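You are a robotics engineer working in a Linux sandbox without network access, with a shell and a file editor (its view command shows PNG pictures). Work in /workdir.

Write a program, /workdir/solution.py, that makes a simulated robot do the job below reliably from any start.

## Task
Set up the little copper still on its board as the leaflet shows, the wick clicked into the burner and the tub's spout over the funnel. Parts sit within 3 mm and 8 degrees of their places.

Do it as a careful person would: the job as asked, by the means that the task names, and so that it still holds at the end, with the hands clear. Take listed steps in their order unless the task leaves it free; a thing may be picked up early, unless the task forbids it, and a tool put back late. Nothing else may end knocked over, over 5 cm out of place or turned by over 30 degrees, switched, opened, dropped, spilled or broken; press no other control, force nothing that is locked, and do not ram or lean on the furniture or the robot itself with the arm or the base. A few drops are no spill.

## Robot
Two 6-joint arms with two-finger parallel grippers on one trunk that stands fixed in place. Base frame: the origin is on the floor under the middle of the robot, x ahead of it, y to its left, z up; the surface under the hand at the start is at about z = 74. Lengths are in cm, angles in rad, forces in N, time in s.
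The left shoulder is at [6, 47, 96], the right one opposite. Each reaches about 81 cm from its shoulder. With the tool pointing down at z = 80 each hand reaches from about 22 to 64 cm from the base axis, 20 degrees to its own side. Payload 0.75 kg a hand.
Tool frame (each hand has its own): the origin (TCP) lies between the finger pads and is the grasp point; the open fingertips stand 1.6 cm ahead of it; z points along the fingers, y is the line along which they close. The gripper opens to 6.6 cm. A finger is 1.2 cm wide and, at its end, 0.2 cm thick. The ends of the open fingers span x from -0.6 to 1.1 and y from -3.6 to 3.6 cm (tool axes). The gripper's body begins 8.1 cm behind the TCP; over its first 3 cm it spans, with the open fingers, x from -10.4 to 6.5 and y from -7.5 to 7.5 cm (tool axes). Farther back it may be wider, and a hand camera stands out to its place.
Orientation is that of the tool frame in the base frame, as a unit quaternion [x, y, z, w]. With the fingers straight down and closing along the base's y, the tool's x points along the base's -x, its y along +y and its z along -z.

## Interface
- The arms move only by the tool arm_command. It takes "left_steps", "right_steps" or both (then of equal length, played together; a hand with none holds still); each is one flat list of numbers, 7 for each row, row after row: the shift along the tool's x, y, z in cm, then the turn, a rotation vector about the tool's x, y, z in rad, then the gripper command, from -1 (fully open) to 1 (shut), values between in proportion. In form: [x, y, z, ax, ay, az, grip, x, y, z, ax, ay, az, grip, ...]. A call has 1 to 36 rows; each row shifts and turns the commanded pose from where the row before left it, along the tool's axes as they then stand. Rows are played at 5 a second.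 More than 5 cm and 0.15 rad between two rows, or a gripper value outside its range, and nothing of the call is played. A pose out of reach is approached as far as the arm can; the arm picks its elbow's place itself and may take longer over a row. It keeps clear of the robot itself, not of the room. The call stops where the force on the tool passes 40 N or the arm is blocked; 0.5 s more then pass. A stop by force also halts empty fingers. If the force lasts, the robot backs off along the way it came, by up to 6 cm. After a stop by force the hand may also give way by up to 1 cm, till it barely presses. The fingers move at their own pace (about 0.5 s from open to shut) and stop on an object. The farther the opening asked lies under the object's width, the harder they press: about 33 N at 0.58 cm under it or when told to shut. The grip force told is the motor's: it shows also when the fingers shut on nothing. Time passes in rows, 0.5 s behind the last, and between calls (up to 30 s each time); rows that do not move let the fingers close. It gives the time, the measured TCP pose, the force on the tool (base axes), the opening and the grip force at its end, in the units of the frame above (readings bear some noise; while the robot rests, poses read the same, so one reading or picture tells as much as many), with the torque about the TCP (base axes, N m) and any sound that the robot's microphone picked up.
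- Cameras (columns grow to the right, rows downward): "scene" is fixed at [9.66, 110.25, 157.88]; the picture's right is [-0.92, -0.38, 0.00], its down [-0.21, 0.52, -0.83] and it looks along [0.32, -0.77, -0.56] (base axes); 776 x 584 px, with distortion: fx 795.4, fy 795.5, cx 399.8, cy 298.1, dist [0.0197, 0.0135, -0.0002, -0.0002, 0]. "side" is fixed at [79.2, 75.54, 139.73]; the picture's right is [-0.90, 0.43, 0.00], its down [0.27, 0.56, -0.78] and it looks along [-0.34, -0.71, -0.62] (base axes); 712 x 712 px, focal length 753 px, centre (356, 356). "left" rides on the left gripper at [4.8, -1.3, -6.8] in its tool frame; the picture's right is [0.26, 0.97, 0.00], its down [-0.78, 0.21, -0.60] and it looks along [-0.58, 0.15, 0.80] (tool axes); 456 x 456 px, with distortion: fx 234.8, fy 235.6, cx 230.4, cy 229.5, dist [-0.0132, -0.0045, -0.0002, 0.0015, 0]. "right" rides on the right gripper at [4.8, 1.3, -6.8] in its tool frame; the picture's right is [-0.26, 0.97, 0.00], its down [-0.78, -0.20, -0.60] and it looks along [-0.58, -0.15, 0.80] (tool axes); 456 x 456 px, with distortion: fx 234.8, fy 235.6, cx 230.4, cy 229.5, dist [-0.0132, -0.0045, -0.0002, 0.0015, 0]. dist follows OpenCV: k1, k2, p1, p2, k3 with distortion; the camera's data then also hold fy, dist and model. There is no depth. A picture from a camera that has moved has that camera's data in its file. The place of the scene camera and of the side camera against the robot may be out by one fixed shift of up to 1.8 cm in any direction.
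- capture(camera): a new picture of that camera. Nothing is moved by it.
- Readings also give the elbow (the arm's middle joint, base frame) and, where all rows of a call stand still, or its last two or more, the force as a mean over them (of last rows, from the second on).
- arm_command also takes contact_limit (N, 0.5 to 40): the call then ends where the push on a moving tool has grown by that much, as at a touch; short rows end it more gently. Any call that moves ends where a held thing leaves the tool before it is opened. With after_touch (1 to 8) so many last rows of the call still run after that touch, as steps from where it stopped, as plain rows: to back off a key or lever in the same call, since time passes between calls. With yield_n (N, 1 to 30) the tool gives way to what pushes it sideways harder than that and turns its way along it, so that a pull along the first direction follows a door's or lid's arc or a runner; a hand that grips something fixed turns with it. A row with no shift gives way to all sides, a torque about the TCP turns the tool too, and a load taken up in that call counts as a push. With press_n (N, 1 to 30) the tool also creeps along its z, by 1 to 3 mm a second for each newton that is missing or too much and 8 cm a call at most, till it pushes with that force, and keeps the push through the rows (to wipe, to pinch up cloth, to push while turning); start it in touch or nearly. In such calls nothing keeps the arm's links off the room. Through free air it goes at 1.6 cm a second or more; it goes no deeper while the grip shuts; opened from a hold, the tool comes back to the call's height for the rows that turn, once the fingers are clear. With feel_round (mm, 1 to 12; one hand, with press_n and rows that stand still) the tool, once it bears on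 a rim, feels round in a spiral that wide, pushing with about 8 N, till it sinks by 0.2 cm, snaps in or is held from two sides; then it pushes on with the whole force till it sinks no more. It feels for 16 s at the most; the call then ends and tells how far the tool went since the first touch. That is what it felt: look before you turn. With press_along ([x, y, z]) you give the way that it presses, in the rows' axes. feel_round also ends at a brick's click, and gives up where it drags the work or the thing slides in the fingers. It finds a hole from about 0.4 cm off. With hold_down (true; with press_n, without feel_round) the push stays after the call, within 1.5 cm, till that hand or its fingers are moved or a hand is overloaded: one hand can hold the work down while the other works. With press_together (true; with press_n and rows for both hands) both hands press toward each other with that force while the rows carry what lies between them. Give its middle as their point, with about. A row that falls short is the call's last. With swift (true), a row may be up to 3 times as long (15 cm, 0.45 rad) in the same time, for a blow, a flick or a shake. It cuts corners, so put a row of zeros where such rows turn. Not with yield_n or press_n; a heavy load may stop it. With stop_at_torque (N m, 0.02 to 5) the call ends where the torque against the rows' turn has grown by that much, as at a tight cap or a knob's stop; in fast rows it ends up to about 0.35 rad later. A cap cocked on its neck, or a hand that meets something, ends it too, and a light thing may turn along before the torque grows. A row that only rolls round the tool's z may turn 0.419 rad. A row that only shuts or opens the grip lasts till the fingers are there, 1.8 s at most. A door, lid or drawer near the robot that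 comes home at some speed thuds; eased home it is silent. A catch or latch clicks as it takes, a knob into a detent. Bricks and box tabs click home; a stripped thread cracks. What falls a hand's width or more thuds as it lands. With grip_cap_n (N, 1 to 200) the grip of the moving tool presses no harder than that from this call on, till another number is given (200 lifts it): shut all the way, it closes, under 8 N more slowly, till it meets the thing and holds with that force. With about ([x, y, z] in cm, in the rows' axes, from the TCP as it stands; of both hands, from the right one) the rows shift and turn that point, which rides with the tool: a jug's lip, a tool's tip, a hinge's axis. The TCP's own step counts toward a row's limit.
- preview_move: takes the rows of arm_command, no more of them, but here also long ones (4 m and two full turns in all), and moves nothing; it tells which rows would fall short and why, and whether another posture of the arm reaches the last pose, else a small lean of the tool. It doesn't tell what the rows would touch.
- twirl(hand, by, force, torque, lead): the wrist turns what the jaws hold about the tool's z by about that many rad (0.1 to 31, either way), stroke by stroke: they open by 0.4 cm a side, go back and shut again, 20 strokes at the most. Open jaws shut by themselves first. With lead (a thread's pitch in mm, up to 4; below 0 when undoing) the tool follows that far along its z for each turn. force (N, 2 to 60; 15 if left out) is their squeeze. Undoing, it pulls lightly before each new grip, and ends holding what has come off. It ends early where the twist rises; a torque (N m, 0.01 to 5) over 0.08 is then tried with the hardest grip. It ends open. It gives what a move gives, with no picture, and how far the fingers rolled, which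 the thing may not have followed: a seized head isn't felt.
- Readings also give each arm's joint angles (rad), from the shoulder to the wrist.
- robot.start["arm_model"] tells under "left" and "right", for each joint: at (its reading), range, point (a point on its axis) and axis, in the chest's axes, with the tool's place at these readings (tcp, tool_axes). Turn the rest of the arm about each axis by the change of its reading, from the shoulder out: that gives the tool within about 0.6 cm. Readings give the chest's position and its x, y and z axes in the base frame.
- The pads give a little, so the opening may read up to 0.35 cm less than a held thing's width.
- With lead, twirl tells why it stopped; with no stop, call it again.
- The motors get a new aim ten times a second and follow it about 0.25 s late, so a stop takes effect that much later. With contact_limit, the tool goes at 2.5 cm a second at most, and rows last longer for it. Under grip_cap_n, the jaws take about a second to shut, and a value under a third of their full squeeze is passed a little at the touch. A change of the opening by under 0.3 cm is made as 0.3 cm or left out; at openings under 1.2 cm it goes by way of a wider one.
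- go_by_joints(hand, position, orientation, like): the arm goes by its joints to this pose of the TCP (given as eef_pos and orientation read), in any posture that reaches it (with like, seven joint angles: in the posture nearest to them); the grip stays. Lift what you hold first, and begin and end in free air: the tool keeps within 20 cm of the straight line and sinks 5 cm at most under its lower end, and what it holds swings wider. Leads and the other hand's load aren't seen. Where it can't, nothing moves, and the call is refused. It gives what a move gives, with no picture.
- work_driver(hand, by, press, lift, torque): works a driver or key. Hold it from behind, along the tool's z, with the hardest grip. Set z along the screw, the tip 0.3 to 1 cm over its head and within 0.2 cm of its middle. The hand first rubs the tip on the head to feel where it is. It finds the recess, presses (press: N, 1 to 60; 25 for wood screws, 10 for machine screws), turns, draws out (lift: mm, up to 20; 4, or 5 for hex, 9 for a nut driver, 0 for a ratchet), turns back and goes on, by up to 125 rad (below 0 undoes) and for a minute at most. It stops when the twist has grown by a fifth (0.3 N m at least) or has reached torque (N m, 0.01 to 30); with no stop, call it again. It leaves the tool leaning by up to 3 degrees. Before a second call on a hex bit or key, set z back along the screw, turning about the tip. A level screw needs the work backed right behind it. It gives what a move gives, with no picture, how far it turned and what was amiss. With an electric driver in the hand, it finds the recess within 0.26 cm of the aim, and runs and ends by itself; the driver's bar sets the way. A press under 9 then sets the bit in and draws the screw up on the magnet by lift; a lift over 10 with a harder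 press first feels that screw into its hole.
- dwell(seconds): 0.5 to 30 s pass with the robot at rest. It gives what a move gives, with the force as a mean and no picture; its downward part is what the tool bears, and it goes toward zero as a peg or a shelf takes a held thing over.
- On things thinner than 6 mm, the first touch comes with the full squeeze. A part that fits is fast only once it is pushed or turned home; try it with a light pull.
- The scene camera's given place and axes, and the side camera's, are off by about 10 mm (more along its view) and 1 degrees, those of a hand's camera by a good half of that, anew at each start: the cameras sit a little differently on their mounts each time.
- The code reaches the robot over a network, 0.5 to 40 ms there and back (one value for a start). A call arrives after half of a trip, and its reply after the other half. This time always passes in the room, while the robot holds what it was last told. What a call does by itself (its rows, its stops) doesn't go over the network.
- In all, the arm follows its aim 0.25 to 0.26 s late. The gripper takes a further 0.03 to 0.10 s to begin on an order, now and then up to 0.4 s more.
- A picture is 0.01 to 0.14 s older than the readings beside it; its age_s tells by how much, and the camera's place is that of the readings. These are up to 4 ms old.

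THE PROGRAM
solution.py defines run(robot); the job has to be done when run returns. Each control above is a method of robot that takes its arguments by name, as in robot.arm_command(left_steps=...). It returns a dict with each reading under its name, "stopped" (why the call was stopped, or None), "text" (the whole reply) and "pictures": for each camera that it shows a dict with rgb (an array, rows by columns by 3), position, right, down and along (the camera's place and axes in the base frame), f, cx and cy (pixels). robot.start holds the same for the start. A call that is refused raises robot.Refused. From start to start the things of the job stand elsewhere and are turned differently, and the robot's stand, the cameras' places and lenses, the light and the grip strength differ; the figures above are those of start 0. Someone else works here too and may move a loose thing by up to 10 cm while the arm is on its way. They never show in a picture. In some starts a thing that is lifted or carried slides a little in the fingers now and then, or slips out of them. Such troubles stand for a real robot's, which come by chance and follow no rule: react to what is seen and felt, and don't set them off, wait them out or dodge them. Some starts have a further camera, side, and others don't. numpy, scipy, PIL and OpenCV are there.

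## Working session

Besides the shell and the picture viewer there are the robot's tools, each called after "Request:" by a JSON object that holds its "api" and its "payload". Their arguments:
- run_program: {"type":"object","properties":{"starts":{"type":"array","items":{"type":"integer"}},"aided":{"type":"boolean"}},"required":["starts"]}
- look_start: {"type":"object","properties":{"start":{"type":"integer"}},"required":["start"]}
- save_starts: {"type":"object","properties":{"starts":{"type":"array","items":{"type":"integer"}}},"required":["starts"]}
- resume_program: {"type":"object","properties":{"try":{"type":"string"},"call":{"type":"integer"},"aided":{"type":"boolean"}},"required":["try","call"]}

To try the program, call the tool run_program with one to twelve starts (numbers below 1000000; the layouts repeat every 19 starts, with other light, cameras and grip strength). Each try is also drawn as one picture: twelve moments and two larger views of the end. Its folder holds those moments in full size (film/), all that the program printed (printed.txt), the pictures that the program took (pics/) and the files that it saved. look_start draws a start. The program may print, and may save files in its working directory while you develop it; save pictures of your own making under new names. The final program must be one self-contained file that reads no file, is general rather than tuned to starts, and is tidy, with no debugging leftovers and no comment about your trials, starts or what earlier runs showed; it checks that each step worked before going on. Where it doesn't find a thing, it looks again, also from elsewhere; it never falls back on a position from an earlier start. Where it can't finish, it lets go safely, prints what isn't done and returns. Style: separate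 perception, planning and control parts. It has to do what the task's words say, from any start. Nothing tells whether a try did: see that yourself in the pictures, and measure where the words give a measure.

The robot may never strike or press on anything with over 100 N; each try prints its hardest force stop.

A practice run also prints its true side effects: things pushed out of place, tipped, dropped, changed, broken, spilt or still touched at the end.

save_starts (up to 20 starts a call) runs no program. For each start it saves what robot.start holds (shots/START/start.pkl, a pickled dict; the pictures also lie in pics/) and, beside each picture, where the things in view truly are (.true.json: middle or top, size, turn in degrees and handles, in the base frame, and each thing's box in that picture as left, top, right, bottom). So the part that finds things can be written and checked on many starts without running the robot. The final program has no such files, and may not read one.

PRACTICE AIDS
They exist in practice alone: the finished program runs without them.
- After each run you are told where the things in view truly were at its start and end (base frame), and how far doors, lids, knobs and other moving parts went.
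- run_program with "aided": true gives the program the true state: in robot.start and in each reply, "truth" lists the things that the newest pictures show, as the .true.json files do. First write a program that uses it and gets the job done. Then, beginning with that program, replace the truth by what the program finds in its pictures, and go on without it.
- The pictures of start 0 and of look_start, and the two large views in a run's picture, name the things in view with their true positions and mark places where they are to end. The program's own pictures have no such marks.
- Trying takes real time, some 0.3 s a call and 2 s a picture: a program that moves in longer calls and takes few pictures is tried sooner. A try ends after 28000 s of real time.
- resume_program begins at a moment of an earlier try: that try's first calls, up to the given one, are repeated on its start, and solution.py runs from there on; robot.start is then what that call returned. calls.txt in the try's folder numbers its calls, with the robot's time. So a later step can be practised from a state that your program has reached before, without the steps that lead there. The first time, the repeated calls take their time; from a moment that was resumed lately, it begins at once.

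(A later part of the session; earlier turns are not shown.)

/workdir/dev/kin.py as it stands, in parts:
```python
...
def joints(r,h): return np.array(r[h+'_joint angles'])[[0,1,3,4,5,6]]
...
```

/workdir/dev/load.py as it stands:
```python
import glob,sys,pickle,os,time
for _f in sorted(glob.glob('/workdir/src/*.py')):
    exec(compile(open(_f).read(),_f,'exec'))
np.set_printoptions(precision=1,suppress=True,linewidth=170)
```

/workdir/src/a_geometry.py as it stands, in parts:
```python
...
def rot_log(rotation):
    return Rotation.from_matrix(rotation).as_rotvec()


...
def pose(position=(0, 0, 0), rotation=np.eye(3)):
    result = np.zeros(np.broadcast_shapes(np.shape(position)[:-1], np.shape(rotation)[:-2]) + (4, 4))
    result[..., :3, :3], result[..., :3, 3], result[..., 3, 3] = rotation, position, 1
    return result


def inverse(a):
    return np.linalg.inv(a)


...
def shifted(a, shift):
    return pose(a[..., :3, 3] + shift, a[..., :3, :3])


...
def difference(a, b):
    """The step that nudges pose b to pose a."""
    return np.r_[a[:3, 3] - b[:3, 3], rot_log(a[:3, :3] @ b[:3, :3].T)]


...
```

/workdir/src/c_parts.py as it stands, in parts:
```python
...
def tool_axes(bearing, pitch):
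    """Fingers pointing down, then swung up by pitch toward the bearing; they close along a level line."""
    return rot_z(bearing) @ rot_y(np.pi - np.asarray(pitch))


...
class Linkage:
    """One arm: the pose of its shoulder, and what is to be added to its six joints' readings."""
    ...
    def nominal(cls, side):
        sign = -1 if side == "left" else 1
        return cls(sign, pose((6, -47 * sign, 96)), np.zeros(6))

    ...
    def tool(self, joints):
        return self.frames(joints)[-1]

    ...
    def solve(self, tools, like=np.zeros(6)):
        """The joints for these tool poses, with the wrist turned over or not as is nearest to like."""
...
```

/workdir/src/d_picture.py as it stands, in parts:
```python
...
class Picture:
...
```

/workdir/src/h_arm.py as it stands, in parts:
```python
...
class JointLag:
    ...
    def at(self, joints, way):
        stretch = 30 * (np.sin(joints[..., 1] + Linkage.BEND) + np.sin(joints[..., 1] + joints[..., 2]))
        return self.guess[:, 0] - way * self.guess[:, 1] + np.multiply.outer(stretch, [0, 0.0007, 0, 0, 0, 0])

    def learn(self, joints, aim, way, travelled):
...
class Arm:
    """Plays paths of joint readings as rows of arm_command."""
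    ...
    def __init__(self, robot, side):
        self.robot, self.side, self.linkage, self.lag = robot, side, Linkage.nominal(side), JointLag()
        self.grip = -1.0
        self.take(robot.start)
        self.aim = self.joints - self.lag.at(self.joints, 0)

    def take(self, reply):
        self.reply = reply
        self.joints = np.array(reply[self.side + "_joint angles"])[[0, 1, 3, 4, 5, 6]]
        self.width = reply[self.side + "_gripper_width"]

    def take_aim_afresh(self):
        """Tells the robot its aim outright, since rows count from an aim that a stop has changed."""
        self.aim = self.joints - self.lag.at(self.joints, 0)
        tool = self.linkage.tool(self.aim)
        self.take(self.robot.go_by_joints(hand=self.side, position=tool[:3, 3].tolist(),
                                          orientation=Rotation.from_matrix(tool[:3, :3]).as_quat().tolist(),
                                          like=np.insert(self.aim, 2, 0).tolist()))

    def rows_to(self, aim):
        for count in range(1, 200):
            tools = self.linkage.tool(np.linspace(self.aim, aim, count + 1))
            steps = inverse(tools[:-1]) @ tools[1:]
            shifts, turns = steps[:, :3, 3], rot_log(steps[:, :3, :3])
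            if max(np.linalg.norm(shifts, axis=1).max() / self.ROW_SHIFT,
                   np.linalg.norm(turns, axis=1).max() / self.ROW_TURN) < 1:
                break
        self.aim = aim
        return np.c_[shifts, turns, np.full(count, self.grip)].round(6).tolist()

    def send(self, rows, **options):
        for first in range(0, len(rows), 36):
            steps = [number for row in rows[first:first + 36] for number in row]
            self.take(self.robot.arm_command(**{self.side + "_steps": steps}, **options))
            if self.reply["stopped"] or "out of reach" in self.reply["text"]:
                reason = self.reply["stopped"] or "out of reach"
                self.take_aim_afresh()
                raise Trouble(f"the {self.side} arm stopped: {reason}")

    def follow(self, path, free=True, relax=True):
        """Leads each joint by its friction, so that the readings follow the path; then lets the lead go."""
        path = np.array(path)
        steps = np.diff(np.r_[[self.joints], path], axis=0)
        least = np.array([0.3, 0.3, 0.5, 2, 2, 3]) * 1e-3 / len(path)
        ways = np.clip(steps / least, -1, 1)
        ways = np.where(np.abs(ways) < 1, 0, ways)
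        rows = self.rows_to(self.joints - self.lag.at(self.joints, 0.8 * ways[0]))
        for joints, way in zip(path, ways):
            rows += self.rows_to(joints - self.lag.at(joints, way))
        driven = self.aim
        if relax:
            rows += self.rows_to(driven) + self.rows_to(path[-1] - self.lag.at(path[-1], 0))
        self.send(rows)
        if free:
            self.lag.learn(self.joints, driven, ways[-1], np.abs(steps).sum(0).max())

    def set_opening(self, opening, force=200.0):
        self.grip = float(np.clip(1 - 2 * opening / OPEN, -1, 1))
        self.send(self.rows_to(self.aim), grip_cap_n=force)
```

```bash
cd /workdir && head -56 runs/010_start0/printed.txt | cut -c1-175
```

```text
sync [ 0.  0.  6. -2.  0.  0.] 0.8 time_s: 0.8
left_eef_pos: [33.22, 12.08, 97.81]
left_orientation: [0.001, 1.0, 0.008, -0.006]
left_contact_force: [2.6, -4.6, 3.6]
left_ft_torque: [0.14, 0.06, -0.05]
left_gripper_width: 6.59
left_fin
sync [ 0. -2. 11.  0. -8.  0.] 4.0 time_s: 4.0
left_eef_pos: [29.92, 37.98, 102.14]
left_orientation: [0.0, 0.999, 0.004, 0.041]
left_contact_force: [1.3, -0.6, -0.3]
left_ft_torque: [-0.09, -0.2, -0.02]
left_gripper_width: 6.59
left_f
left True transit [-2.3  1.4 -2.   5.3  4.7  4.3] dt 6.2
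    [ 0.   0.  -2.5] err [ 3.3  0.   0.1  0.5 -1.   0.6] dq [ -2.6  38.4  20.  -52.5 -56.7  59.9] eq [ -4.7   6.8 -12.    5.9   1.9 -10.3]
    [0 0 0] err [-1.4  1.8 -4.3  5.5  3.3 -1. ] dq [ 4.7 -6.8 12.  -5.9 -1.9 10.3] eq [-0.3  1.5 11.2 -7.1 -5.5  6.4]
    [0.1 0.2 0. ] err [ 1.  -1.4  0.6 -2.1 -2.  -2.8] dq [-3.3 -4.8 -5.3  7.1  1.5 -8.3] eq [-0.1  3.  -6.2  2.3 -1.3 -4.3]
    [0 0 0] err [-0.4  0.6 -1.2  1.9  1.3  1. ] dq [ 0.1 -3.   6.2 -2.3  1.3  4.3] eq [ 0.1  0.8  2.3 -2.1  0.   2.7]
    [ 0.1 -0.1 -0.5] err [-0.5  0.7 -0.6  3.6  4.1  3.3] dq [-0.6 10.5 -3.8 -7.2 -8.   8. ] eq [ 0.4  0.4 -1.   4.3  6.6 -2.4]
    [ 0.   0.  -1.2] err [-1.3  0.5 -0.7  1.2  4.5  0.6] dq [ -0.4  18.8  11.4 -35.5 -29.7  38.7] eq [ 0.6 -1.7  3.3  5.6  1.6 -3.2]
    [0 0 3] err [-0.2 -0.   0.3 -1.9 -3.8 -3.1] dq [ -0.6 -44.6 -32.5  68.4  58.1 -84. ] eq [ 0.  -2.3  5.  -5.8 -6.6  3.8]
left True transit [-0.3  0.  -2.5  3.5 -2.3 -3.4] dt 2.1
    [ 0.   0.  -2.5] err [-0.5  0.   0.1  1.   0.5 -3.3] dq [ -1.1  32.5  28.1  27.1 -58.2 -27.5] eq [-0.  -0.9  0.9  1.4  1.7 -4.1]
    [0 0 0] err [0.7 0.8 0.4 5.1 0.3 2. ] dq [ 0.   0.9 -0.9 -1.4 -1.7  4.1] eq [ -0.2   0.8  -4.3 -10.6   5.1   9.1]
    [-0.2 -0.1  0. ] err [ 1.8  1.7  0.5  2.8 -6.4  2.4] dq [ 4.3 -4.   9.9  8.2 -8.3 -4. ] eq [-2.7 -0.5 -0.  -6.8 -4.1  2.1]
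    [0 0 0] err [ 0.4  0.4 -0.4 -0.7 -0.5 -4.2] dq [ 2.7  0.5  0.   6.8  4.1 -2.1] eq [ -2.3   1.2  -0.2   6.8  -0.  -11.3]
    [-0.1 -0.  -0.5] err [-0.7  0.2 -0.6  2.5  0.2 -6.3] dq [  3.5   5.4   7.5  -1.8 -13.6   5.9] eq [-0.2 -0.4  2.1  2.4  1.1 -8.6]
    [ 0.   0.  -1.2] err [-0.2  0.4 -1.2  3.9  1.4 -1.7] dq [  0.2  19.3  10.4  12.3 -31.2  -8.7] eq [-0.   2.  -0.3 -3.7  1.5  0.5]
    [0 0 3] err [ 1.3 -0.2 -0.8  1.9 -4.4 -2.1] dq [  0.  -47.3 -34.  -30.6  74.9  40.5] eq [ 0.   3.9 -3.  -2.6 -3.5 -2.2]
left True transit [ 0.9 -0.3 -1.8 -1.2 -0.7  2.6] dt 1.9
    [ 0.   0.  -2.5] err [-4.4  1.1 -2.   6.1  9.8 -2.2] dq [  0.4  34.8  29.5 -63.4 -52.8  70.9] eq [ 4.1 -5.3 11.1  9.6  4.4 -6.8]
    [0 0 0] err [-0.3 -0.6  0.2  1.1 -3.3 -3.3] dq [ -4.1   5.3 -11.1  -9.6  -4.4   6.8] eq [ 1.7 -0.2  0.8 -6.3 -1.5  3.1]
    [0.1 0.1 0. ] err [-0.1  0.5  0.3  1.2 -2.6 -3.6] dq [-4.6 -1.5  2.3  7.3 -1.  -5.9] eq [-0.6 -2.3  3.7 -3.8 -3.2 -0.8]
    [0 0 0] err [-0.6  0.7 -1.1  0.3  2.5  2.9] dq [ 0.6  2.3 -3.7  3.8  3.2  0.8] eq [ 0.1  0.   3.1 -1.2  0.1  4.6]
    [ 0.  -0.1 -0.5] err [-0.1 -1.1 -1.4 -4.2  0.9 -6.4] dq [  0.9  10.3  -1.2 -14.   -9.3  12.9] eq [ -1.    2.5   1.5   4.3 -10.1  -5.8]
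    [ 0.   0.  -1.2] err [ 0.5  1.7 -1.5  0.1 -2.2  4.8] dq [  1.   18.8   9.  -44.7 -14.8  50.8] eq [ -1.6   1.    5.4 -16.2  -3.7  18.4]
    [0 0 3] err [ 0.3 -0.5  1.  -1.2 -5.4 -0.5] dq [   1.6  -52.2  -34.6  110.4   68.1 -124.1] eq [ 1.2 -1.1  0.5 -9.5 -2.   8.1]
[[ 1.2 -7.   9.5 -1.1  0.   1.5]
 [ 2.6 22.7  9.   5.3  7.   4.8]]
left False transit [ 0.4  1.5 -2.6  5.5 -3.5 -3.4] dt 1.4
    [ 0.   0.  -2.5] err [ 1.5 -1.1 -0.1 -3.6 -2.7  3.3] dq [  1.8  30.7  30.3  20.4 -60.6 -14.6] eq [ 0.5  4.3 -4.8 -0.6 -4.1  4.3]
    [0 0 0] err [-1.3  0.6 -0.2  2.4  7.5  1.5] dq [-0.5 -4.3  4.8  0.6  4.1 -4.3] eq [ 0.1 -1.4 -0.  -1.2  8.9  4.3]
    [-0.   0.1  0. ] err [ 0.  -0.5  0.2 -3.6 -3.5 -4.2] dq [ -1.3  -0.5   3.3   3.  -10.   -6.9] eq [ -0.6  -0.8   2.7   9.6  -5.8 -12.1]
    [0 0 0] err [-0.1  1.  -1.   2.8 -2.  -3.2] dq [ 0.6  0.8 -2.7 -9.6  5.8 12.1] eq [-1.4 -0.5  4.2  0.8 -3.4 -6.8]
    [ 0.   0.  -0.5] err [-0.9 -0.1 -1.2  2.6  2.3 -0.4] dq [ 0.5  7.6  2.2  4.4 -9.7  0.4] eq [ 1.5  0.8  1.7 -3.1  0.6  3.1]
    [ 0.   0.  -1.2] err [-0.6 -0.1 -0.3  0.8 -2.  -2.8] dq [ -1.5  17.   12.4  14.1 -32.  -15.6] eq [ 0.8 -1.1  3.3  0.7 -3.2 -3.6]
    [0 0 3] err [-0.4  0.5  0.7  2.6  1.1 -0.2] dq [ -0.8 -41.4 -41.6 -25.9  82.8  32.6] eq [ 0.1 -2.2 -0.2 -3.6  4.5  2.5]
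left False transit [ 0.7 -0.4  1.5 -5.3 -2.5  1.7] dt 1.1
    [ 0.   0.  -2.5] err [-1.6 -0.7 -5.9  3.2  3.9 -1.9] dq [  0.7  39.9  37.9 -27.7 -71.9  26.9] eq [  3.3   8.6   7.2  -7.5 -10.4   8.5]
    [0 0 0] err [-0.9  0.7 -0.7  2.9  1.3  3.6] dq [-3.3 -8.6 -7.2  7.5 10.4 -8.5] eq [  1.6  -1.1   3.3 -11.5   1.4  13.7]
    [0.2 0.2 0. ] err [-0.8  1.1 -3.9  4.3  5.5  2.1] dq [ -9.    3.1  -6.4  23.9  -1.3 -31. ] eq [-0.4  4.6  4.5 -4.4 -1.9  5.3]
    [0 0 0] err [ 0.5 -0.3  1.6  0.  -3.  -4.3] dq [ 0.4 -4.6 -4.5  4.4  1.9 -5.3] eq [-0.7 -1.8 -2.1  4.9  0.9 -9.6]
    [ 0.1  0.  -0.5] err [ 0.4  1.4 -2.3  3.1 -1.4 -0.5] dq [ -1.   11.6   6.4  -7.4 -15.   11.4] eq [-2.4  2.9  4.3 -5.  -6.6  0.7]
    [ 0.   0.  -1.2] err [ 0.6  0.5 -1.9  1.5 -1.9  2.2] dq [  2.4  18.   10.   -9.9 -28.2  15.2] eq [ -0.3   4.1   1.6 -12.2  -5.9  11.9]
    [0 0 3] err [ 0.3  0.6  1.7  2.7 -2.9  4.7] dq [  0.3 -54.2 -40.3  44.9  93.7 -47.1] eq [  1.3  -2.8  -1.7 -15.1   4.6  15.9]
```

```bash
cd /workdir && cat > solution.py <<'EOF'
exec(open('/workdir/dev/load.py').read())
def run(robot):
    out={}
    A={h:Arm(robot,h) for h in SIDES}
    def told(a):
        d=robot.capture(camera=a.side)['pictures'][a.side]; return Picture(a.side,d).told
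    for h in ('right','left'):
        a=A[h]; sg=1 if h=='left' else -1; a.take_aim_afresh()
        a.follow([a.linkage.solve(pose((30,38*sg,103),tool_axes(0,.1)))])
    a=A['left']; L=a.linkage; M=inverse(L.tool(a.joints))@told(a)
    qB=L.solve(pose((48,15,93),tool_axes(-.5,.55))); qA=qB+np.array([.03,-.07,-.04,.05,.05,.05]); a.follow([qB])
    def rec(tag): out.setdefault(tag,[]).append((L.solve(told(a)@inverse(M),qB),a.joints.copy(),a.reply['time_s']))
    def go(q,n): a.send(sum([a.rows_to(x) for x in np.linspace(a.aim,q,n+1)[1:]],[]))
    def gbj(q):
        T=L.tool(q); a.aim=q; a.take(robot.go_by_joints(hand='left',position=T[:3,3].tolist(),orientation=Rotation.from_matrix(T[:3,:3]).as_quat().tolist(),like=np.insert(q,2,0).tolist()))
    for k in range(16): go(qA,1); go(qB,1); rec('one')
    for k in range(12): go(qA,1); go(qB,8); rec('eight')
    for k in range(12): a.send(a.rows_to(qA)*1+a.rows_to(qA)+a.rows_to(qB)); rec('onecall')
    for k in range(12): go(qA,1); gbj(qB); rec('gbj')
    for k in range(12): a.send([[.001*(-1)**k,0,0,0,0,0,-1]]); rec('tiny')
    for k in range(12): a.send([[.03*(-1)**k,0,0,0,0,0,-1]]); rec('small')
    for k in range(12): go(qA,1); a.send(a.rows_to(qB)+a.rows_to(qB)*4); rec('still')
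    pickle.dump((qB,out),open('out.pkl','wb'))
EOF
cat > dev/noise.py <<'EOF'
exec(open('/workdir/dev/load.py').read())
qB,out=pickle.load(open(sys.argv[1],'rb')); L=Linkage.nominal('left')
for k,v in out.items():
    Q=np.array([x[0] for x in v]); E=np.array([difference(L.tool(q),L.tool(qB)) for q in Q])*[10,10,10,1e3,1e3,1e3]
    print(k,'dt %.1f'%np.diff([x[2] for x in v]).mean(),'lag',(Q-qB).mean(0)*1e3,'jstd',Q.std(0)*1e3,'cart std',E.std(0),'diffstd',np.diff(E,axis=0).std(0)/1.414)
    print('    rz',E[:,5],'\n    x ',E[:,0])
EOF
```

```text
(no output)
```

Request:
{"api": "run_program", "payload": {"starts": [0], "aided": true}}

```text
start 0: the program ran to its end; ended at 165 s after 234 calls; force stops 0; side effects: none; picture: runs/011_start0/film.png
truly, at the start (base frame, cm): still board middle [53.0, 5.0, 75.5], turned -90.0 degrees; spirit burner middle [42.5, 47.9, 75.3], turned 29.0 degrees; iron trivet middle [45.8, 27.8, 77.1], turned -105.0 degrees; copper boiler middle [61.6, 29.0, 78.4], turned -88.0 degrees; mash sieve middle [66.6, 11.0, 75.6], turned -98.0 degrees; copper helmet middle [51.6, 43.9, 77.3], turned -105.0 degrees; oak pillar middle [64.6, -38.1, 78.3], turned 83.0 degrees; cooling tub middle [61.6, -27.6, 77.9], turned -1.0 degrees; copper coil middle [65.1, -7.6, 78.2], turned 12.0 degrees; swan neck pipe middle [35.2, -1.8, 79.5], turned -88.0 degrees; dial thermometer middle [39.6, 15.7, 75.7], turned 118.0 degrees; blue flask middle [62.5, -17.8, 76.8], turned 169.0 degrees; small funnel middle [44.1, -20.7, 75.5], turned 142.0 degrees; wick plug middle [34.2, 31.1, 75.0], turned 54.0 degrees; pipe holder middle [35.1, 1.2, 76.5], turned -88.0 degrees
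truly, at the end (base frame, cm): still board middle [53.0, 5.0, 75.5], turned -90.0 degrees; spirit burner middle [42.5, 47.9, 75.3], turned 29.0 degrees; iron trivet middle [45.8, 27.8, 77.1], turned -105.0 degrees; copper boiler middle [61.6, 29.0, 78.4], turned -88.0 degrees; mash sieve middle [66.6, 11.0, 75.6], turned -98.0 degrees; copper helmet middle [51.6, 43.9, 77.3], turned -105.0 degrees; oak pillar middle [64.6, -38.1, 78.3], turned 83.0 degrees; cooling tub middle [61.6, -27.6, 77.9], turned -1.0 degrees; copper coil middle [65.1, -7.6, 78.2], turned 12.0 degrees; swan neck pipe middle [35.2, -1.8, 79.5], turned -88.0 degrees; dial thermometer middle [39.6, 15.7, 75.7], turned 118.0 degrees; blue flask middle [62.5, -17.8, 76.8], turned 169.0 degrees; small funnel middle [44.1, -20.7, 75.5], turned 142.0 degrees; wick plug middle [34.2, 31.1, 75.0], turned 54.0 degrees; pipe holder middle [35.1, 1.2, 76.5], turned -88.0 degrees; leaflet middle [81.9, 10.2, 87.3], turned -87.0 degrees
```

```bash
cd /workdir && python dev/noise.py runs/011_start0/out.pkl
```

```text
one dt 1.9 lag [4.5 0.6 0.6 5.1 5.5 2.1] jstd [2.  2.8 4.5 4.3 3.5 5.1] cart std [0.8 0.8 1.  1.7 2.1 2.2] diffstd [0.6 0.9 0.9 1.7 2.6 2.3]
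    rz [-2.   0.6  3.9 -0.3 -1.9  2.7  0.1 -2.2 -2.  -1.1  5.   0.4  1.6 -0.1  1.7 -2.1] 
    x  [-3.6 -1.9 -2.9 -2.9 -1.9 -1.8 -1.3 -1.2 -3.3 -2.2 -2.4 -2.6 -3.2 -3.6 -3.4 -3.5]
eight dt 3.1 lag [6.8 0.6 1.8 0.4 3.4 7.6] jstd [1.8 1.6 3.  4.5 3.3 5.1] cart std [0.5 0.5 0.2 1.3 2.3 1.3] diffstd [0.3 0.5 0.3 1.  2.4 1.3]
    rz [-0.2  1.  -1.3  1.3 -0.3 -0.8 -0.9 -0.7  2.5  1.3  2.9  0. ] 
    x  [-3.3 -3.  -2.3 -2.6 -2.9 -2.6 -3.1 -3.3 -2.6 -2.9 -3.9 -3.9]
onecall dt 1.6 lag [10.4  2.2 -0.1 -6.1  3.  16.7] jstd [1.9 3.3 4.1 3.6 2.8 5.9] cart std [0.8 0.6 0.7 2.1 1.9 2.4] diffstd [1.  0.5 0.7 1.9 2.  2. ]
    rz [-2.1  0.5  1.8  4.1  5.5  2.1 -2.2  1.8  4.1  4.4  0.1  1. ] 
    x  [-3.6 -2.4 -3.4 -2.7 -2.7 -3.6 -1.7 -4.9 -3.3 -3.3 -2.8 -4.4]
gbj dt 1.8 lag [ 1.8  0.8  1.1  8.3  3.1 -1.6] jstd [1.  0.9 1.6 4.2 1.9 5. ] cart std [0.2 0.1 0.2 1.5 1.8 2.3] diffstd [0.2 0.1 0.2 1.5 2.2 2.2]
    rz [ 0.   1.2  2.3  5.  -1.4 -0.2  0.1 -2.6 -1.8  1.6  4.8 -0.2] 
    x  [-1.8 -1.5 -1.6 -1.4 -1.8 -2.1 -2.  -2.  -1.9 -2.1 -1.9 -2.2]
tiny dt 0.7 lag [ 2.6  4.7  4.7 -2.3  2.1  2.3] jstd [0.4 0.6 1.3 0.3 0.4 0.4] cart std [0.2 0.4 0.8 1.1 1.2 0.4] diffstd [0.  0.1 0.1 0.1 0.1 0. ]
    rz [-1.9 -1.8 -1.7 -1.6 -1.5 -1.4 -1.2 -1.1 -1.1 -1.  -0.9 -0.8] 
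    x  [-1.8 -1.9 -1.9 -2.  -2.1 -2.1 -2.1 -2.1 -2.2 -2.2 -2.4 -2.4]
small dt 0.7 lag [ 1.8  6.9  7.  -3.3  1.7  2.5] jstd [0.4 0.6 0.3 0.3 0.2 0.4] cart std [0.1 0.2 0.4 0.7 0.6 0.2] diffstd [0.1 0.  0.  0.1 0.1 0.1]
    rz [-0.8 -0.7 -1.  -1.  -1.  -1.  -0.9 -0.7 -0.7 -0.6 -0.6 -0.5] 
    x  [-2.4 -2.4 -2.2 -2.2 -2.3 -2.3 -2.4 -2.3 -2.3 -2.3 -2.2 -2.2]
still dt 2.7 lag [3.3 2.1 1.8 3.4 3.8 0.3] jstd [2.  1.8 4.2 4.4 4.3 5.8] cart std [0.6 0.8 1.  1.4 1.6 2.1] diffstd [0.6 0.8 1.  1.4 1.4 2.6]
    rz [ 0.3  2.2 -2.4  2.1 -4.7 -0.9 -2.2 -1.9  0.9 -4.2 -1.2 -0.4] 
    x  [-1.7 -2.7 -2.3 -2.  -1.4 -1.5 -3.4 -2.1 -2.4 -2.3 -2.9 -1.9]
```

```bash
cd /workdir && python - <<'EOF'
s=open('src/h_arm.py').read()
old=s[s.index('    def take_aim_afresh'):s.index('    def rows_to')]
s=s.replace(old,'''    def restate_aim(self):
        """Tells the robot its aim outright, since rows count from an aim that drifts or that a stop has changed."""
        tool = self.linkage.tool(self.aim)
        self.take(self.robot.go_by_joints(hand=self.side, position=tool[:3, 3].tolist(),
                                          orientation=Rotation.from_matrix(tool[:3, :3]).as_quat().tolist(),
                                          like=np.insert(self.aim, 2, 0).tolist()))

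''')
s=s.replace('''                self.take_aim_afresh()
''','''                self.aim = self.joints - self.lag.at(self.joints, 0)
                self.restate_aim()
''')
old=s[s.index('    def follow'):s.index('    def set_opening')]
s=s.replace(old,'''    def ease_to(self, aim):
        """Rows that grow shorter toward their end, which makes the end exact."""
        rows, tools = [], self.linkage.tool(np.array([self.aim, aim]))
        size = np.linalg.norm(difference(*tools) * [1, 1, 1, 10, 10, 10])
        start = self.aim
        for left in (1.2, 0.4, 0.1):
            if size > 1.5 * left:
                rows += self.rows_to(aim + (start - aim) * left / size)
        return rows + self.rows_to(aim)

    def follow(self, path, free=True, relax=True):
        """Leads each joint by its friction, so that the readings follow the path; then lets the lead go."""
        path = np.array(path)
        steps = np.diff(np.r_[[self.joints], path], axis=0)
        least = np.array([0.3, 0.3, 0.5, 2, 2, 3]) * 1e-3 / len(path)
        ways = np.where(np.abs(steps) < least, 0, np.sign(steps))
        aims = path - self.lag.at(path, ways)
        rows = self.rows_to(self.joints - self.lag.at(self.joints, 0.7 * ways[0]))
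        for aim in aims[:-1]:
            rows += self.rows_to(aim)
        rows += self.ease_to(aims[-1])
        if relax:
            rows += self.rows_to(aims[-1]) + self.rows_to(path[-1] - self.lag.at(path[-1], 0))
        self.send(rows)
        if free:
            self.lag.learn(self.joints, aims[-1], ways[-1], np.abs(steps).sum(0).max())

''')
open('src/h_arm.py','w').write(s)
EOF
cat > solution.py <<'EOF'
exec(open('/workdir/dev/load.py').read())
def run(robot):
    out=[]; f=open('log.txt','w')
    A={h:Arm(robot,h) for h in SIDES}
    def told(a):
        d=robot.capture(camera=a.side)['pictures'][a.side]; return Picture(a.side,d).told
    for h in SIDES:
        a=A[h]; sg=1 if h=='left' else -1; a.restate_aim()
        a.follow([a.linkage.solve(pose((30,38*sg,103),tool_axes(0,.1)))])
    for h in SIDES:
      for relax in (True,False):
        rng=np.random.default_rng(len(h))
        a=A[h]; sg=1 if h=='left' else -1; L=a.linkage
        M=inverse(L.tool(a.joints))@told(a)
        def now():
            a.joints=L.solve(told(a)@inverse(M),a.joints); return L.tool(a.joints)
        for k in range(4):
            T=pose((rng.uniform(45,54),sg*rng.uniform(3,20),rng.uniform(95,97)),tool_axes(-sg*rng.uniform(.3,.9),rng.uniform(.5,.65)))
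            a.follow([L.solve(pose((35,30*sg,100),tool_axes(0,.3)))],free=False,relax=False)
            q=L.solve(T); a.follow([q],relax=True,free=False); a.restate_aim(); a.lag.cov[:,0,0]+=.004**2; e=difference(now(),T)
            print(h,relax,'transit',e*[10,10,10,1e3,1e3,1e3],file=f)
            for j,step in enumerate(((0,0,-3),(0,0,-2),(0,0,0),tuple(rng.normal(0,.15,2))+(0,),(0,0,0),(0,0,-.6),(0,0,-1.2),(0,0,3))):
                T=shifted(T,step); q=L.solve(T,a.joints); n=int(np.linalg.norm(step)/1)+1
                t0=a.reply['time_s']; q0=a.joints; a.follow(np.linspace(a.joints,q,n+1)[1:],relax=relax); e=difference(now(),T)
                print('   ',np.array(step),'err',e*[10,10,10,1e3,1e3,1e3],'dq',(q-q0)*1e3,'eq',(a.joints-q)*1e3,'%.1f'%(a.reply['time_s']-t0),file=f)
                out.append((h,relax,j,e))
        print(a.lag.guess.T*1e3,file=f)
        if not relax: a.follow([a.linkage.solve(pose((30,38*sg,103),tool_axes(0,.1)))])
    for relax in (True,False):
      for j in range(8):
        E=np.array([o[3] for o in out if o[1]==relax and o[2]==j]); print(relax,j,'rms',np.sqrt((E**2).mean(0))*[10,10,10,1e3,1e3,1e3],file=f)
    f.close()
EOF
```

```text
(no output)
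```

Request:
{"api": "run_program", "payload": {"starts": [0], "aided": true}}

```text
start 0: the program ran to its end; ended at 328 s after 330 calls; force stops 0; side effects: none; picture: runs/012_start0/film.png
truly, at the start (base frame, cm): still board middle [53.0, 5.0, 75.5], turned -90.0 degrees; spirit burner middle [42.5, 47.9, 75.3], turned 29.0 degrees; iron trivet middle [45.8, 27.8, 77.1], turned -105.0 degrees; copper boiler middle [61.6, 29.0, 78.4], turned -88.0 degrees; mash sieve middle [66.6, 11.0, 75.6], turned -98.0 degrees; copper helmet middle [51.6, 43.9, 77.3], turned -105.0 degrees; oak pillar middle [64.6, -38.1, 78.3], turned 83.0 degrees; cooling tub middle [61.6, -27.6, 77.9], turned -1.0 degrees; copper coil middle [65.1, -7.6, 78.2], turned 12.0 degrees; swan neck pipe middle [35.2, -1.8, 79.5], turned -88.0 degrees; dial thermometer middle [39.6, 15.7, 75.7], turned 118.0 degrees; blue flask middle [62.5, -17.8, 76.8], turned 169.0 degrees; small funnel middle [44.1, -20.7, 75.5], turned 142.0 degrees; wick plug middle [34.2, 31.1, 75.0], turned 54.0 degrees; pipe holder middle [35.1, 1.2, 76.5], turned -88.0 degrees
truly, at the end (base frame, cm): still board middle [53.0, 5.0, 75.5], turned -90.0 degrees; spirit burner middle [42.5, 47.9, 75.3], turned 29.0 degrees; iron trivet middle [45.8, 27.8, 77.1], turned -105.0 degrees; copper boiler middle [61.6, 29.0, 78.4], turned -88.0 degrees; mash sieve middle [66.6, 11.0, 75.6], turned -98.0 degrees; copper helmet middle [51.6, 43.9, 77.3], turned -105.0 degrees; oak pillar middle [64.6, -38.1, 78.3], turned 83.0 degrees; cooling tub middle [61.6, -27.6, 77.9], turned -1.0 degrees; copper coil middle [65.1, -7.6, 78.2], turned 12.0 degrees; swan neck pipe middle [35.2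, -1.8, 79.5], turned -88.0 degrees; dial thermometer middle [39.6, 15.7, 75.7], turned 118.0 degrees; blue flask middle [62.5, -17.8, 76.8], turned 169.0 degrees; small funnel middle [44.1, -20.7, 75.5], turned 142.0 degrees; wick plug middle [34.2, 31.1, 75.0], turned 54.0 degrees
```

```bash
cd /workdir && tail -18 runs/012_start0/log.txt; sed -n '19,38p' runs/012_start0/log.txt
```

```text
[[-1.7 -5.1  5.7  4.8  3.2 -7.8]
 [ 2.1 18.5  5.7  1.2  2.3  2.9]]
True 0 rms [0.8 1.4 2.5 3.5 3.9 2.2]
True 1 rms [0.9 1.4 1.  4.9 2.5 3.2]
True 2 rms [0.4 1.  0.7 3.2 3.3 1.8]
True 3 rms [0.8 0.7 0.9 4.  2.9 2.3]
True 4 rms [0.5 0.5 0.7 3.  1.9 3.6]
True 5 rms [1.2 1.3 1.  4.  2.8 1. ]
True 6 rms [0.9 1.1 1.6 4.9 5.4 4.4]
True 7 rms [1.3 0.7 2.7 3.5 3.6 5.2]
False 0 rms [1.  0.8 1.4 4.8 2.8 4.7]
False 1 rms [0.6 0.6 1.8 5.  3.  2. ]
False 2 rms [0.9 1.1 2.  3.1 5.2 4.2]
False 3 rms [1.1 1.3 1.5 3.8 4.1 4.3]
False 4 rms [0.7 1.  1.2 3.8 2.5 2.6]
False 5 rms [1.1 0.5 1.8 5.6 4.7 3. ]
False 6 rms [0.9 0.6 1.4 5.2 2.5 3.2]
False 7 rms [1.1 0.9 1.6 4.2 3.7 4.9]
left True transit [ 2.4  1.6  2.4 -5.4 -6.2 -0.4]
    [ 0  0 -3] err [ 0.5  1.5  2.3 -4.7 -4.   2.7] dq [  5.7  22.6  67.7   5.2 -82.2  -7.9] eq [-2.9 -7.1  6.8  2.5 -5.5 -1.7] 2.3
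    [ 0  0 -2] err [-1.6  0.9 -1.1  5.7  2.2 -4.2] dq [  2.9  25.4  29.8   5.4 -48.7  -9.8] eq [ 0.7 -2.6  6.4 -2.   1.7 -3.1] 2.1
    [0 0 0] err [ 0.8 -0.9  0.4 -1.3 -1.5  0.8] dq [-0.7  2.6 -6.4  2.  -1.7  3.1] eq [ 0.7  2.8 -5.6 -0.9  0.5  2.1] 1.5
    [-0.1 -0.1  0. ] err [ 1.6 -0.1 -1.2  0.6 -2.5 -0.3] dq [ 2.4 -4.6  8.7 -1.  -2.3  1.7] eq [-1.1  5.  -4.4 -1.2 -2.1 -1.6] 1.6
    [0 0 0] err [ 0.9  0.6 -1.3  1.2  2.2  5.6] dq [ 1.1 -5.   4.4  1.2  2.1  1.6] eq [-1.   3.5 -2.5 -3.   0.8  6.4] 1.5
    [ 0.   0.  -0.6] err [ 0.4 -0.3 -1.3 -2.8  1.5  1.4] dq [  1.    2.7  12.3   5.5 -16.7 -10. ] eq [-0.8  3.  -0.2  4.  -3.  -1.2] 1.7
    [ 0.   0.  -1.2] err [-0.5  0.8 -0.2  1.9  1.6 -1.9] dq [  0.8  10.4  18.3   1.3 -28.   -6.1] eq [-0.9 -1.4  2.3  0.9  1.9 -3.2] 1.8
    [0 0 3] err [ 0.3  0.1 -3.6  2.1  3.3  2. ] dq [  0.9 -29.5 -51.5 -13.5  77.2  21.1] eq [-0.2  5.8  0.8 -0.5 -2.9  1.7] 2.3
left True transit [-0.   0.4 -1.2 -1.7  7.7 -1.1]
    [ 0  0 -3] err [ 1.1  0.5 -1.5  1.   1.1  0.7] dq [  3.   31.   52.5 -11.3 -88.8   9.2] eq [-2.   4.6 -2.9  0.9 -0.2 -2. ] 2.3
    [ 0  0 -2] err [ 0.2 -0.1  0.1 -2.   0.3  0.3] dq [  2.   22.1  30.2  -1.3 -53.7   2.4] eq [-0.6  0.1 -0.3  3.1 -0.7 -1.8] 2.1
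    [0 0 0] err [ 0.5 -0.8  0.4 -3.  -4.6  2.4] dq [ 0.6 -0.1  0.3 -3.1  0.7  1.8] eq [ 1.4  0.   0.6 -4.2 -6.2  6.7] 1.3
    [-0.  -0.1  0. ] err [-0.5  0.  -1.  -4.6  3.5  0.4] dq [ 0.9  2.3 -4.6  1.8  7.8 -2.7] eq [-1.4  0.1  3.4 10.  -3.3 -6.2] 1.6
    [0 0 0] err [ 0.2  0.2 -0.9 -2.3 -0.1  2.7] dq [  1.4  -0.1  -3.4 -10.    3.3   6.2] eq [-0.5  0.9  2.5  0.6 -4.7  2.3] 1.5
    [ 0.   0.  -0.6] err [-1.2  0.4 -0.5 -0.5  2.8 -0.5] dq [  0.5   7.7   4.8  -0.8 -11.1  -2.1] eq [-0.1 -2.4  5.1  3.9 -0.7 -2.7] 1.7
    [ 0.   0.  -1.2] err [ 0.5  1.1 -0.4 -1.  -1.5  9.2] dq [  0.1  20.4   8.2  -4.3 -30.5   3.1] eq [-0.4 -0.6  3.1 -9.8 -4.2 15.9] 1.8
    [0 0 3] err [-0.  -0.3 -1.6 -3.4  3.9 -4.7] dq [  0.4 -42.3 -39.5  10.8  83.5 -17.1] eq [ -2.4   3.    0.   14.2  -1.7 -14.9] 2.3
[[ 1.7 -7.1  7.7 -2.1  1.3 -0.3]
 [ 2.5 21.3  7.1  7.1  4.2  8.5]]
```

```bash
cd /workdir && cat > solution.py <<'EOF'
exec(open('/workdir/dev/load.py').read())
def run(robot):
    out=[]; f=open('log.txt','w')
    A={h:Arm(robot,h) for h in SIDES}
    def told(a):
        d=robot.capture(camera=a.side)['pictures'][a.side]; return Picture(a.side,d).told
    for h in SIDES:
        a=A[h]; sg=1 if h=='left' else -1; a.restate_aim()
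        a.follow([a.linkage.solve(pose((30,38*sg,103),tool_axes(0,.1)))])
    a=A['left']; L=a.linkage; M=inverse(L.tool(a.joints))@told(a)
    def now():
        a.joints=L.solve(told(a)@inverse(M),a.joints); return L.tool(a.joints)
    for mode,n in (('rows',1),('rows',4),('rows',12),('gbj',0),('pure',1),('pure',5)):
      for T0 in (pose((48,15,99),tool_axes(-.3,.55)),pose((52,8,99),tool_axes(-.9,.6))):
        a.follow([L.solve(shifted(T0,(0,0,2)))],free=False,relax=False); a.restate_aim(); a.follow([L.solve(T0)],relax=False); T1=now(); lag=a.aim-L.solve(T0); E=[]
        for k in range(10):
            T=shifted(T0,(0,0,-.6*(k+1))); aim=L.solve(T)+lag
            if mode=='rows': a.send(sum([a.rows_to(x) for x in np.linspace(a.aim,aim,n+1)[1:]],[]))
            elif mode=='gbj': a.aim=aim; a.restate_aim()
            else:
                C=L.tool(a.aim); a.send([list(C[:3,:3].T@[0,0,-.6/n])+[0,0,0,-1]]*n); a.aim=L.solve(shifted(C,(0,0,-.6)),a.aim)
            E.append(difference(now(),T)*[10,10,10,1e3,1e3,1e3])
        E=np.array(E); print(mode,n,'diffstd',np.diff(E,axis=0).std(0),'std',E.std(0),'\n   x',E[:,0],'\n   y',E[:,1],'\n   rz',E[:,5],file=f)
    f.close()
EOF
```

```text
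(no output)
```

Request:
{"api": "run_program", "payload": {"starts": [0], "aided": true}}

```text
start 0: the program ran to its end; ended at 223 s after 293 calls; force stops 0; side effects: none; picture: runs/013_start0/film.png
truly, at the start (base frame, cm): still board middle [53.0, 5.0, 75.5], turned -90.0 degrees; spirit burner middle [42.5, 47.9, 75.3], turned 29.0 degrees; iron trivet middle [45.8, 27.8, 77.1], turned -105.0 degrees; copper boiler middle [61.6, 29.0, 78.4], turned -88.0 degrees; mash sieve middle [66.6, 11.0, 75.6], turned -98.0 degrees; copper helmet middle [51.6, 43.9, 77.3], turned -105.0 degrees; oak pillar middle [64.6, -38.1, 78.3], turned 83.0 degrees; cooling tub middle [61.6, -27.6, 77.9], turned -1.0 degrees; copper coil middle [65.1, -7.6, 78.2], turned 12.0 degrees; swan neck pipe middle [35.2, -1.8, 79.5], turned -88.0 degrees; dial thermometer middle [39.6, 15.7, 75.7], turned 118.0 degrees; blue flask middle [62.5, -17.8, 76.8], turned 169.0 degrees; small funnel middle [44.1, -20.7, 75.5], turned 142.0 degrees; wick plug middle [34.2, 31.1, 75.0], turned 54.0 degrees; pipe holder middle [35.1, 1.2, 76.5], turned -88.0 degrees
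truly, at the end (base frame, cm): still board middle [53.0, 5.0, 75.5], turned -90.0 degrees; spirit burner middle [42.5, 47.9, 75.3], turned 29.0 degrees; iron trivet middle [45.8, 27.8, 77.1], turned -105.0 degrees; copper boiler middle [61.6, 29.0, 78.4], turned -88.0 degrees; mash sieve middle [66.6, 11.0, 75.6], turned -98.0 degrees; copper helmet middle [51.6, 43.9, 77.3], turned -105.0 degrees; oak pillar middle [64.6, -38.1, 78.3], turned 83.0 degrees; cooling tub middle [61.6, -27.6, 77.9], turned -1.0 degrees; copper coil middle [65.1, -7.6, 78.2], turned 12.0 degrees; swan neck pipe middle [35.2, -1.8, 79.5], turned -88.0 degrees; dial thermometer middle [39.6, 15.7, 75.7], turned 118.0 degrees; blue flask middle [62.5, -17.8, 76.8], turned 169.0 degrees; small funnel middle [44.1, -20.7, 75.5], turned 142.0 degrees; wick plug middle [34.2, 31.1, 75.0], turned 54.0 degrees; pipe holder middle [35.1, 1.2, 76.5], turned -88.0 degrees; leaflet middle [81.9, 10.2, 87.3], turned -87.0 degrees
```

```bash
cd /workdir && cat runs/013_start0/log.txt
```

```text
rows 1 diffstd [0.3 0.2 0.5 0.8 0.7 1.5] std [0.3 0.3 0.4 0.5 0.5 1.1] 
   x [1.  0.8 1.  1.  0.7 0.2 0.6 0.4 0.8 0.5] 
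   y [1.1 1.4 1.4 1.7 1.9 1.8 1.7 2.2 2.  2.2] 
   rz [5.7 6.2 5.6 6.2 8.5 6.4 6.  8.6 7.  8. ]
rows 1 diffstd [0.5 0.4 0.6 0.5 0.6 0.9] std [0.4 0.3 0.4 0.5 0.4 0.8] 
   x [-1.9 -1.9 -2.1 -1.5 -1.8 -1.8 -2.1 -1.7 -2.9 -2.7] 
   y [-1.4 -1.3 -1.5 -1.6 -1.8 -1.8 -1.9 -2.2 -1.1 -1.2] 
   rz [ -7.8  -8.5  -9.4  -8.1  -8.9  -8.2  -8.7 -10.3 -10.2  -9.1]
rows 4 diffstd [0.3 0.3 0.4 0.8 0.8 1.3] std [0.2 0.2 0.7 0.5 0.4 1. ] 
   x [1.1 1.1 0.8 1.4 1.5 1.1 1.5 1.3 1.4 1. ] 
   y [0.6 0.4 0.9 0.6 0.6 1.  0.6 0.9 1.  1. ] 
   rz [5.4 4.8 4.1 5.1 5.1 6.8 5.5 6.2 7.6 5.3]
rows 4 diffstd [0.5 0.4 0.7 0.7 1.1 0.9] std [0.4 0.4 0.6 0.6 0.7 0.7] 
   x [-0.3 -0.1  0.5 -0.4  0.2 -0.3  0.  -0.7 -0.8 -0.5] 
   y [1.4 1.1 1.1 1.8 1.4 1.8 1.6 2.1 2.3 2. ] 
   rz [2.2 2.1 3.3 1.8 1.9 2.8 3.5 3.5 3.5 1.8]
rows 12 diffstd [0.5 0.3 0.6 0.8 0.6 1.2] std [1.1 0.8 0.3 0.5 0.5 1. ] 
   x [-0.2 -0.3 -0.9 -1.  -1.8 -1.9 -2.8 -2.3 -2.7 -3.8] 
   y [1.2 1.4 2.2 2.1 2.7 3.  3.3 3.1 3.2 3.8] 
   rz [ 8.1  6.9  8.5 10.2  9.4  9.8  9.   9.9  8.8 10.4]
rows 12 diffstd [0.4 0.5 0.9 0.8 1.  1.6] std [0.4 0.8 0.5 0.5 0.7 1. ] 
   x [ 0.8  0.  -0.2 -0.1 -0.4 -0.7 -0.3 -0.7 -0.2 -0.5] 
   y [0.5 1.6 1.8 2.2 2.7 3.2 2.6 3.2 2.9 3.2] 
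   rz [-0.3 -0.2 -1.  -1.  -0.1  1.2  0.1  1.6 -1.7  0.3]
gbj 0 diffstd [0.1 0.2 0.4 0.7 0.4 0.5] std [0.2 0.1 0.3 0.5 0.2 0.4] 
   x [0.  0.3 0.2 0.3 0.4 0.5 0.7 0.6 0.8 0.7] 
   y [1.4 1.7 1.3 1.5 1.7 1.7 1.6 1.5 1.6 1.5] 
   rz [6.4 5.8 6.2 7.1 6.9 6.3 6.2 7.  6.9 6.8]
gbj 0 diffstd [0.4 0.4 0.7 0.6 0.8 0.9] std [0.2 0.2 0.5 0.4 0.6 0.7] 
   x [1.7 1.6 1.7 1.6 1.1 1.7 1.4 2.  1.4 1.7] 
   y [1.4 1.8 1.3 1.3 1.9 1.4 1.4 1.1 1.8 1.5] 
   rz [2.4 3.3 1.7 0.9 1.5 1.6 1.9 1.5 2.1 0.6]
pure 1 diffstd [0.4 0.4 0.7 0.5 0.4 1.5] std [0.4 0.3 0.5 0.4 0.4 1.1] 
   x [-0.   0.1 -0.4 -0.4 -0.6 -0.7 -0.6 -0.2 -0.3 -1.2] 
   y [-0.1 -0.6  0.4  0.2  0.2  0.5 -0.2 -0.3 -0.3 -0.5] 
   rz [ 0.6 -1.4 -0.   0.4  0.9  1.4 -1.7 -1.1  0.8  0.9]
pure 1 diffstd [0.4 0.3 0.5 0.6 0.7 1.1] std [0.3 0.2 0.5 0.4 0.5 0.7] 
   x [0.5 0.  0.5 0.3 1.1 0.5 0.6 0.5 0.8 1.3] 
   y [0.7 1.  1.3 1.2 0.8 1.2 1.  1.1 1.2 1.2] 
   rz [-0.   0.8  0.7  0.1  1.3  1.4  0.6  1.  -0.7  1.5]
pure 5 diffstd [0.6 0.4 0.7 1.2 1.  0.7] std [0.4 0.5 0.6 1.7 1.  0.5] 
   x [1.2 0.8 0.8 1.2 2.  1.  0.9 1.5 0.8 0.9] 
   y [-0.  -0.2 -0.3 -0.6 -1.4 -0.7 -0.7 -1.2 -1.7 -1.4] 
   rz [ 0.3 -0.  -1.2 -0.8 -0.3 -0.4  0.3 -0.3 -1.4 -0.6]
pure 5 diffstd [0.3 0.4 0.7 0.7 0.9 1.4] std [0.3 0.3 0.9 0.5 0.6 0.8] 
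   x [-0.   0.2 -0.1 -0.3 -0.8 -0.4 -0.5 -0.2 -0.  -0.7] 
   y [ 0.4  0.6  0.2  0.7  0.8  0.1  0.1  0.2 -0.1  0.4] 
   rz [5.5 5.5 4.1 5.8 5.2 3.9 3.2 5.8 4.1 4.7]
```

```bash
cd /workdir && sed -n '20,23p' runs/013_start0/calls.txt | cut -c1-300; cat > solution.py <<'EOF'
exec(open('/workdir/dev/load.py').read())
def run(robot):
    out=[]; f=open('log.txt','w')
    A={h:Arm(robot,h) for h in SIDES}
    def told(a):
        d=robot.capture(camera=a.side)['pictures'][a.side]; return Picture(a.side,d).told
    for h in SIDES:
        a=A[h]; sg=1 if h=='left' else -1; a.restate_aim()
        a.follow([a.linkage.solve(pose((30,38*sg,103),tool_axes(0,.1)))])
    a=A['left']; L=a.linkage; M=inverse(L.tool(a.joints))@told(a)
    def now():
        a.joints=L.solve(told(a)@inverse(M),a.joints); return L.tool(a.joints)
    a.follow([L.solve(pose((50,12,96),tool_axes(-.5,.6)))]); a.restate_aim()
    for mode in ('rows','gbj'):
      a.restate_aim()
      for sg in (1,-1,1,-1):
        for k in range(14):
            aim=a.aim+sg*np.array([1.2,4.5,2.5,2,2,2])*1e-3
            if mode=='rows': a.send(a.rows_to(aim))
            else: a.aim=aim; a.restate_aim()
            now(); out.append((a.aim.copy(),a.joints.copy()))
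    pickle.dump(out,open('out.pkl','wb'))
    for row in ([0,.004,0,0,0,0],[0,.006,0,0,0,0],[0,.014,0,0,0,0],[0,0,0,0,0,.0004],[0,0,0,0,0,.0006],[0,0,0,0,0,.00004]):
        a.send([list(np.array(row)*20)+[-1]]*5); T=now()
        for k in range(3): a.send([row+[-1]]*36)
        D=inverse(T)@now(); print(np.array(row)*108*[10,10,10,1e3,1e3,1e3],'->',D[:3,3]*10,rot_log(D[:3,:3])*1e3,file=f)
    f.close()
EOF
cat dev/plot.py
```

```text
20 16.9 s arm_command
21 16.9 s capture
22 17.6 s arm_command
23 17.6 s capture
import cv2,numpy as np
COL=[(200,0,0),(0,0,220),(0,150,0),(0,140,220),(160,0,160),(120,120,0)]
def plot(series,w=400,h=300,title='',line=True):
    im=np.full((h,w,3),255,np.uint8)
    X=np.concatenate([s[0] for s in series]);Y=np.concatenate([s[1] for s in series])
    x0,x1,y0,y1=X.min(),X.max()+1e-9,Y.min(),Y.max()+1e-9
    for k,(x,y) in enumerate(series):
        P=np.c_[45+(np.array(x)-x0)/(x1-x0)*(w-55),h-20-(np.array(y)-y0)/(y1-y0)*(h-40)].astype(np.int32)
        if line: cv2.polylines(im,[P],False,COL[k%6],1)
        for p in P: cv2.circle(im,tuple(int(v) for v in p),2,COL[k%6],-1)
    for t,p in ((f'{x0:.3g}',(40,h-4)),(f'{x1:.3g}',(w-45,h-4)),(f'{y0:.3g}',(0,h-20)),(f'{y1:.3g}',(0,25)),(title,(60,12))): cv2.putText(im,t,p,0,.42,(0,0,0))
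    return im
```

Request:
{"api": "run_program", "payload": {"starts": [0], "aided": true}}

```text
start 0: the program ran to its end; ended at 244 s after 269 calls; force stops 0; side effects: none; picture: runs/014_start0/film.png
truly, at the start (base frame, cm): still board middle [53.0, 5.0, 75.5], turned -90.0 degrees; spirit burner middle [42.5, 47.9, 75.3], turned 29.0 degrees; iron trivet middle [45.8, 27.8, 77.1], turned -105.0 degrees; copper boiler middle [61.6, 29.0, 78.4], turned -88.0 degrees; mash sieve middle [66.6, 11.0, 75.6], turned -98.0 degrees; copper helmet middle [51.6, 43.9, 77.3], turned -105.0 degrees; oak pillar middle [64.6, -38.1, 78.3], turned 83.0 degrees; cooling tub middle [61.6, -27.6, 77.9], turned -1.0 degrees; copper coil middle [65.1, -7.6, 78.2], turned 12.0 degrees; swan neck pipe middle [35.2, -1.8, 79.5], turned -88.0 degrees; dial thermometer middle [39.6, 15.7, 75.7], turned 118.0 degrees; blue flask middle [62.5, -17.8, 76.8], turned 169.0 degrees; small funnel middle [44.1, -20.7, 75.5], turned 142.0 degrees; wick plug middle [34.2, 31.1, 75.0], turned 54.0 degrees; pipe holder middle [35.1, 1.2, 76.5], turned -88.0 degrees
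truly, at the end (base frame, cm): still board middle [53.0, 5.0, 75.5], turned -90.0 degrees; spirit burner middle [42.5, 47.9, 75.3], turned 29.0 degrees; iron trivet middle [45.8, 27.8, 77.1], turned -105.0 degrees; copper boiler middle [61.6, 29.0, 78.4], turned -88.0 degrees; mash sieve middle [66.6, 11.0, 75.6], turned -98.0 degrees; copper helmet middle [51.6, 43.9, 77.3], turned -105.0 degrees; oak pillar middle [64.6, -38.1, 78.3], turned 83.0 degrees; cooling tub middle [61.6, -27.6, 77.9], turned -1.0 degrees; copper coil middle [65.1, -7.6, 78.2], turned 12.0 degrees; swan neck pipe middle [35.2, -1.8, 79.5], turned -88.0 degrees; dial thermometer middle [39.6, 15.7, 75.7], turned 118.0 degrees; blue flask middle [62.5, -17.8, 76.8], turned 169.0 degrees; small funnel middle [44.1, -20.7, 75.5], turned 142.0 degrees; wick plug middle [34.2, 31.1, 75.0], turned 54.0 degrees; pipe holder middle [35.1, 1.2, 76.5], turned -88.0 degrees; leaflet middle [81.9, 10.2, 87.3], turned -87.0 degrees
```

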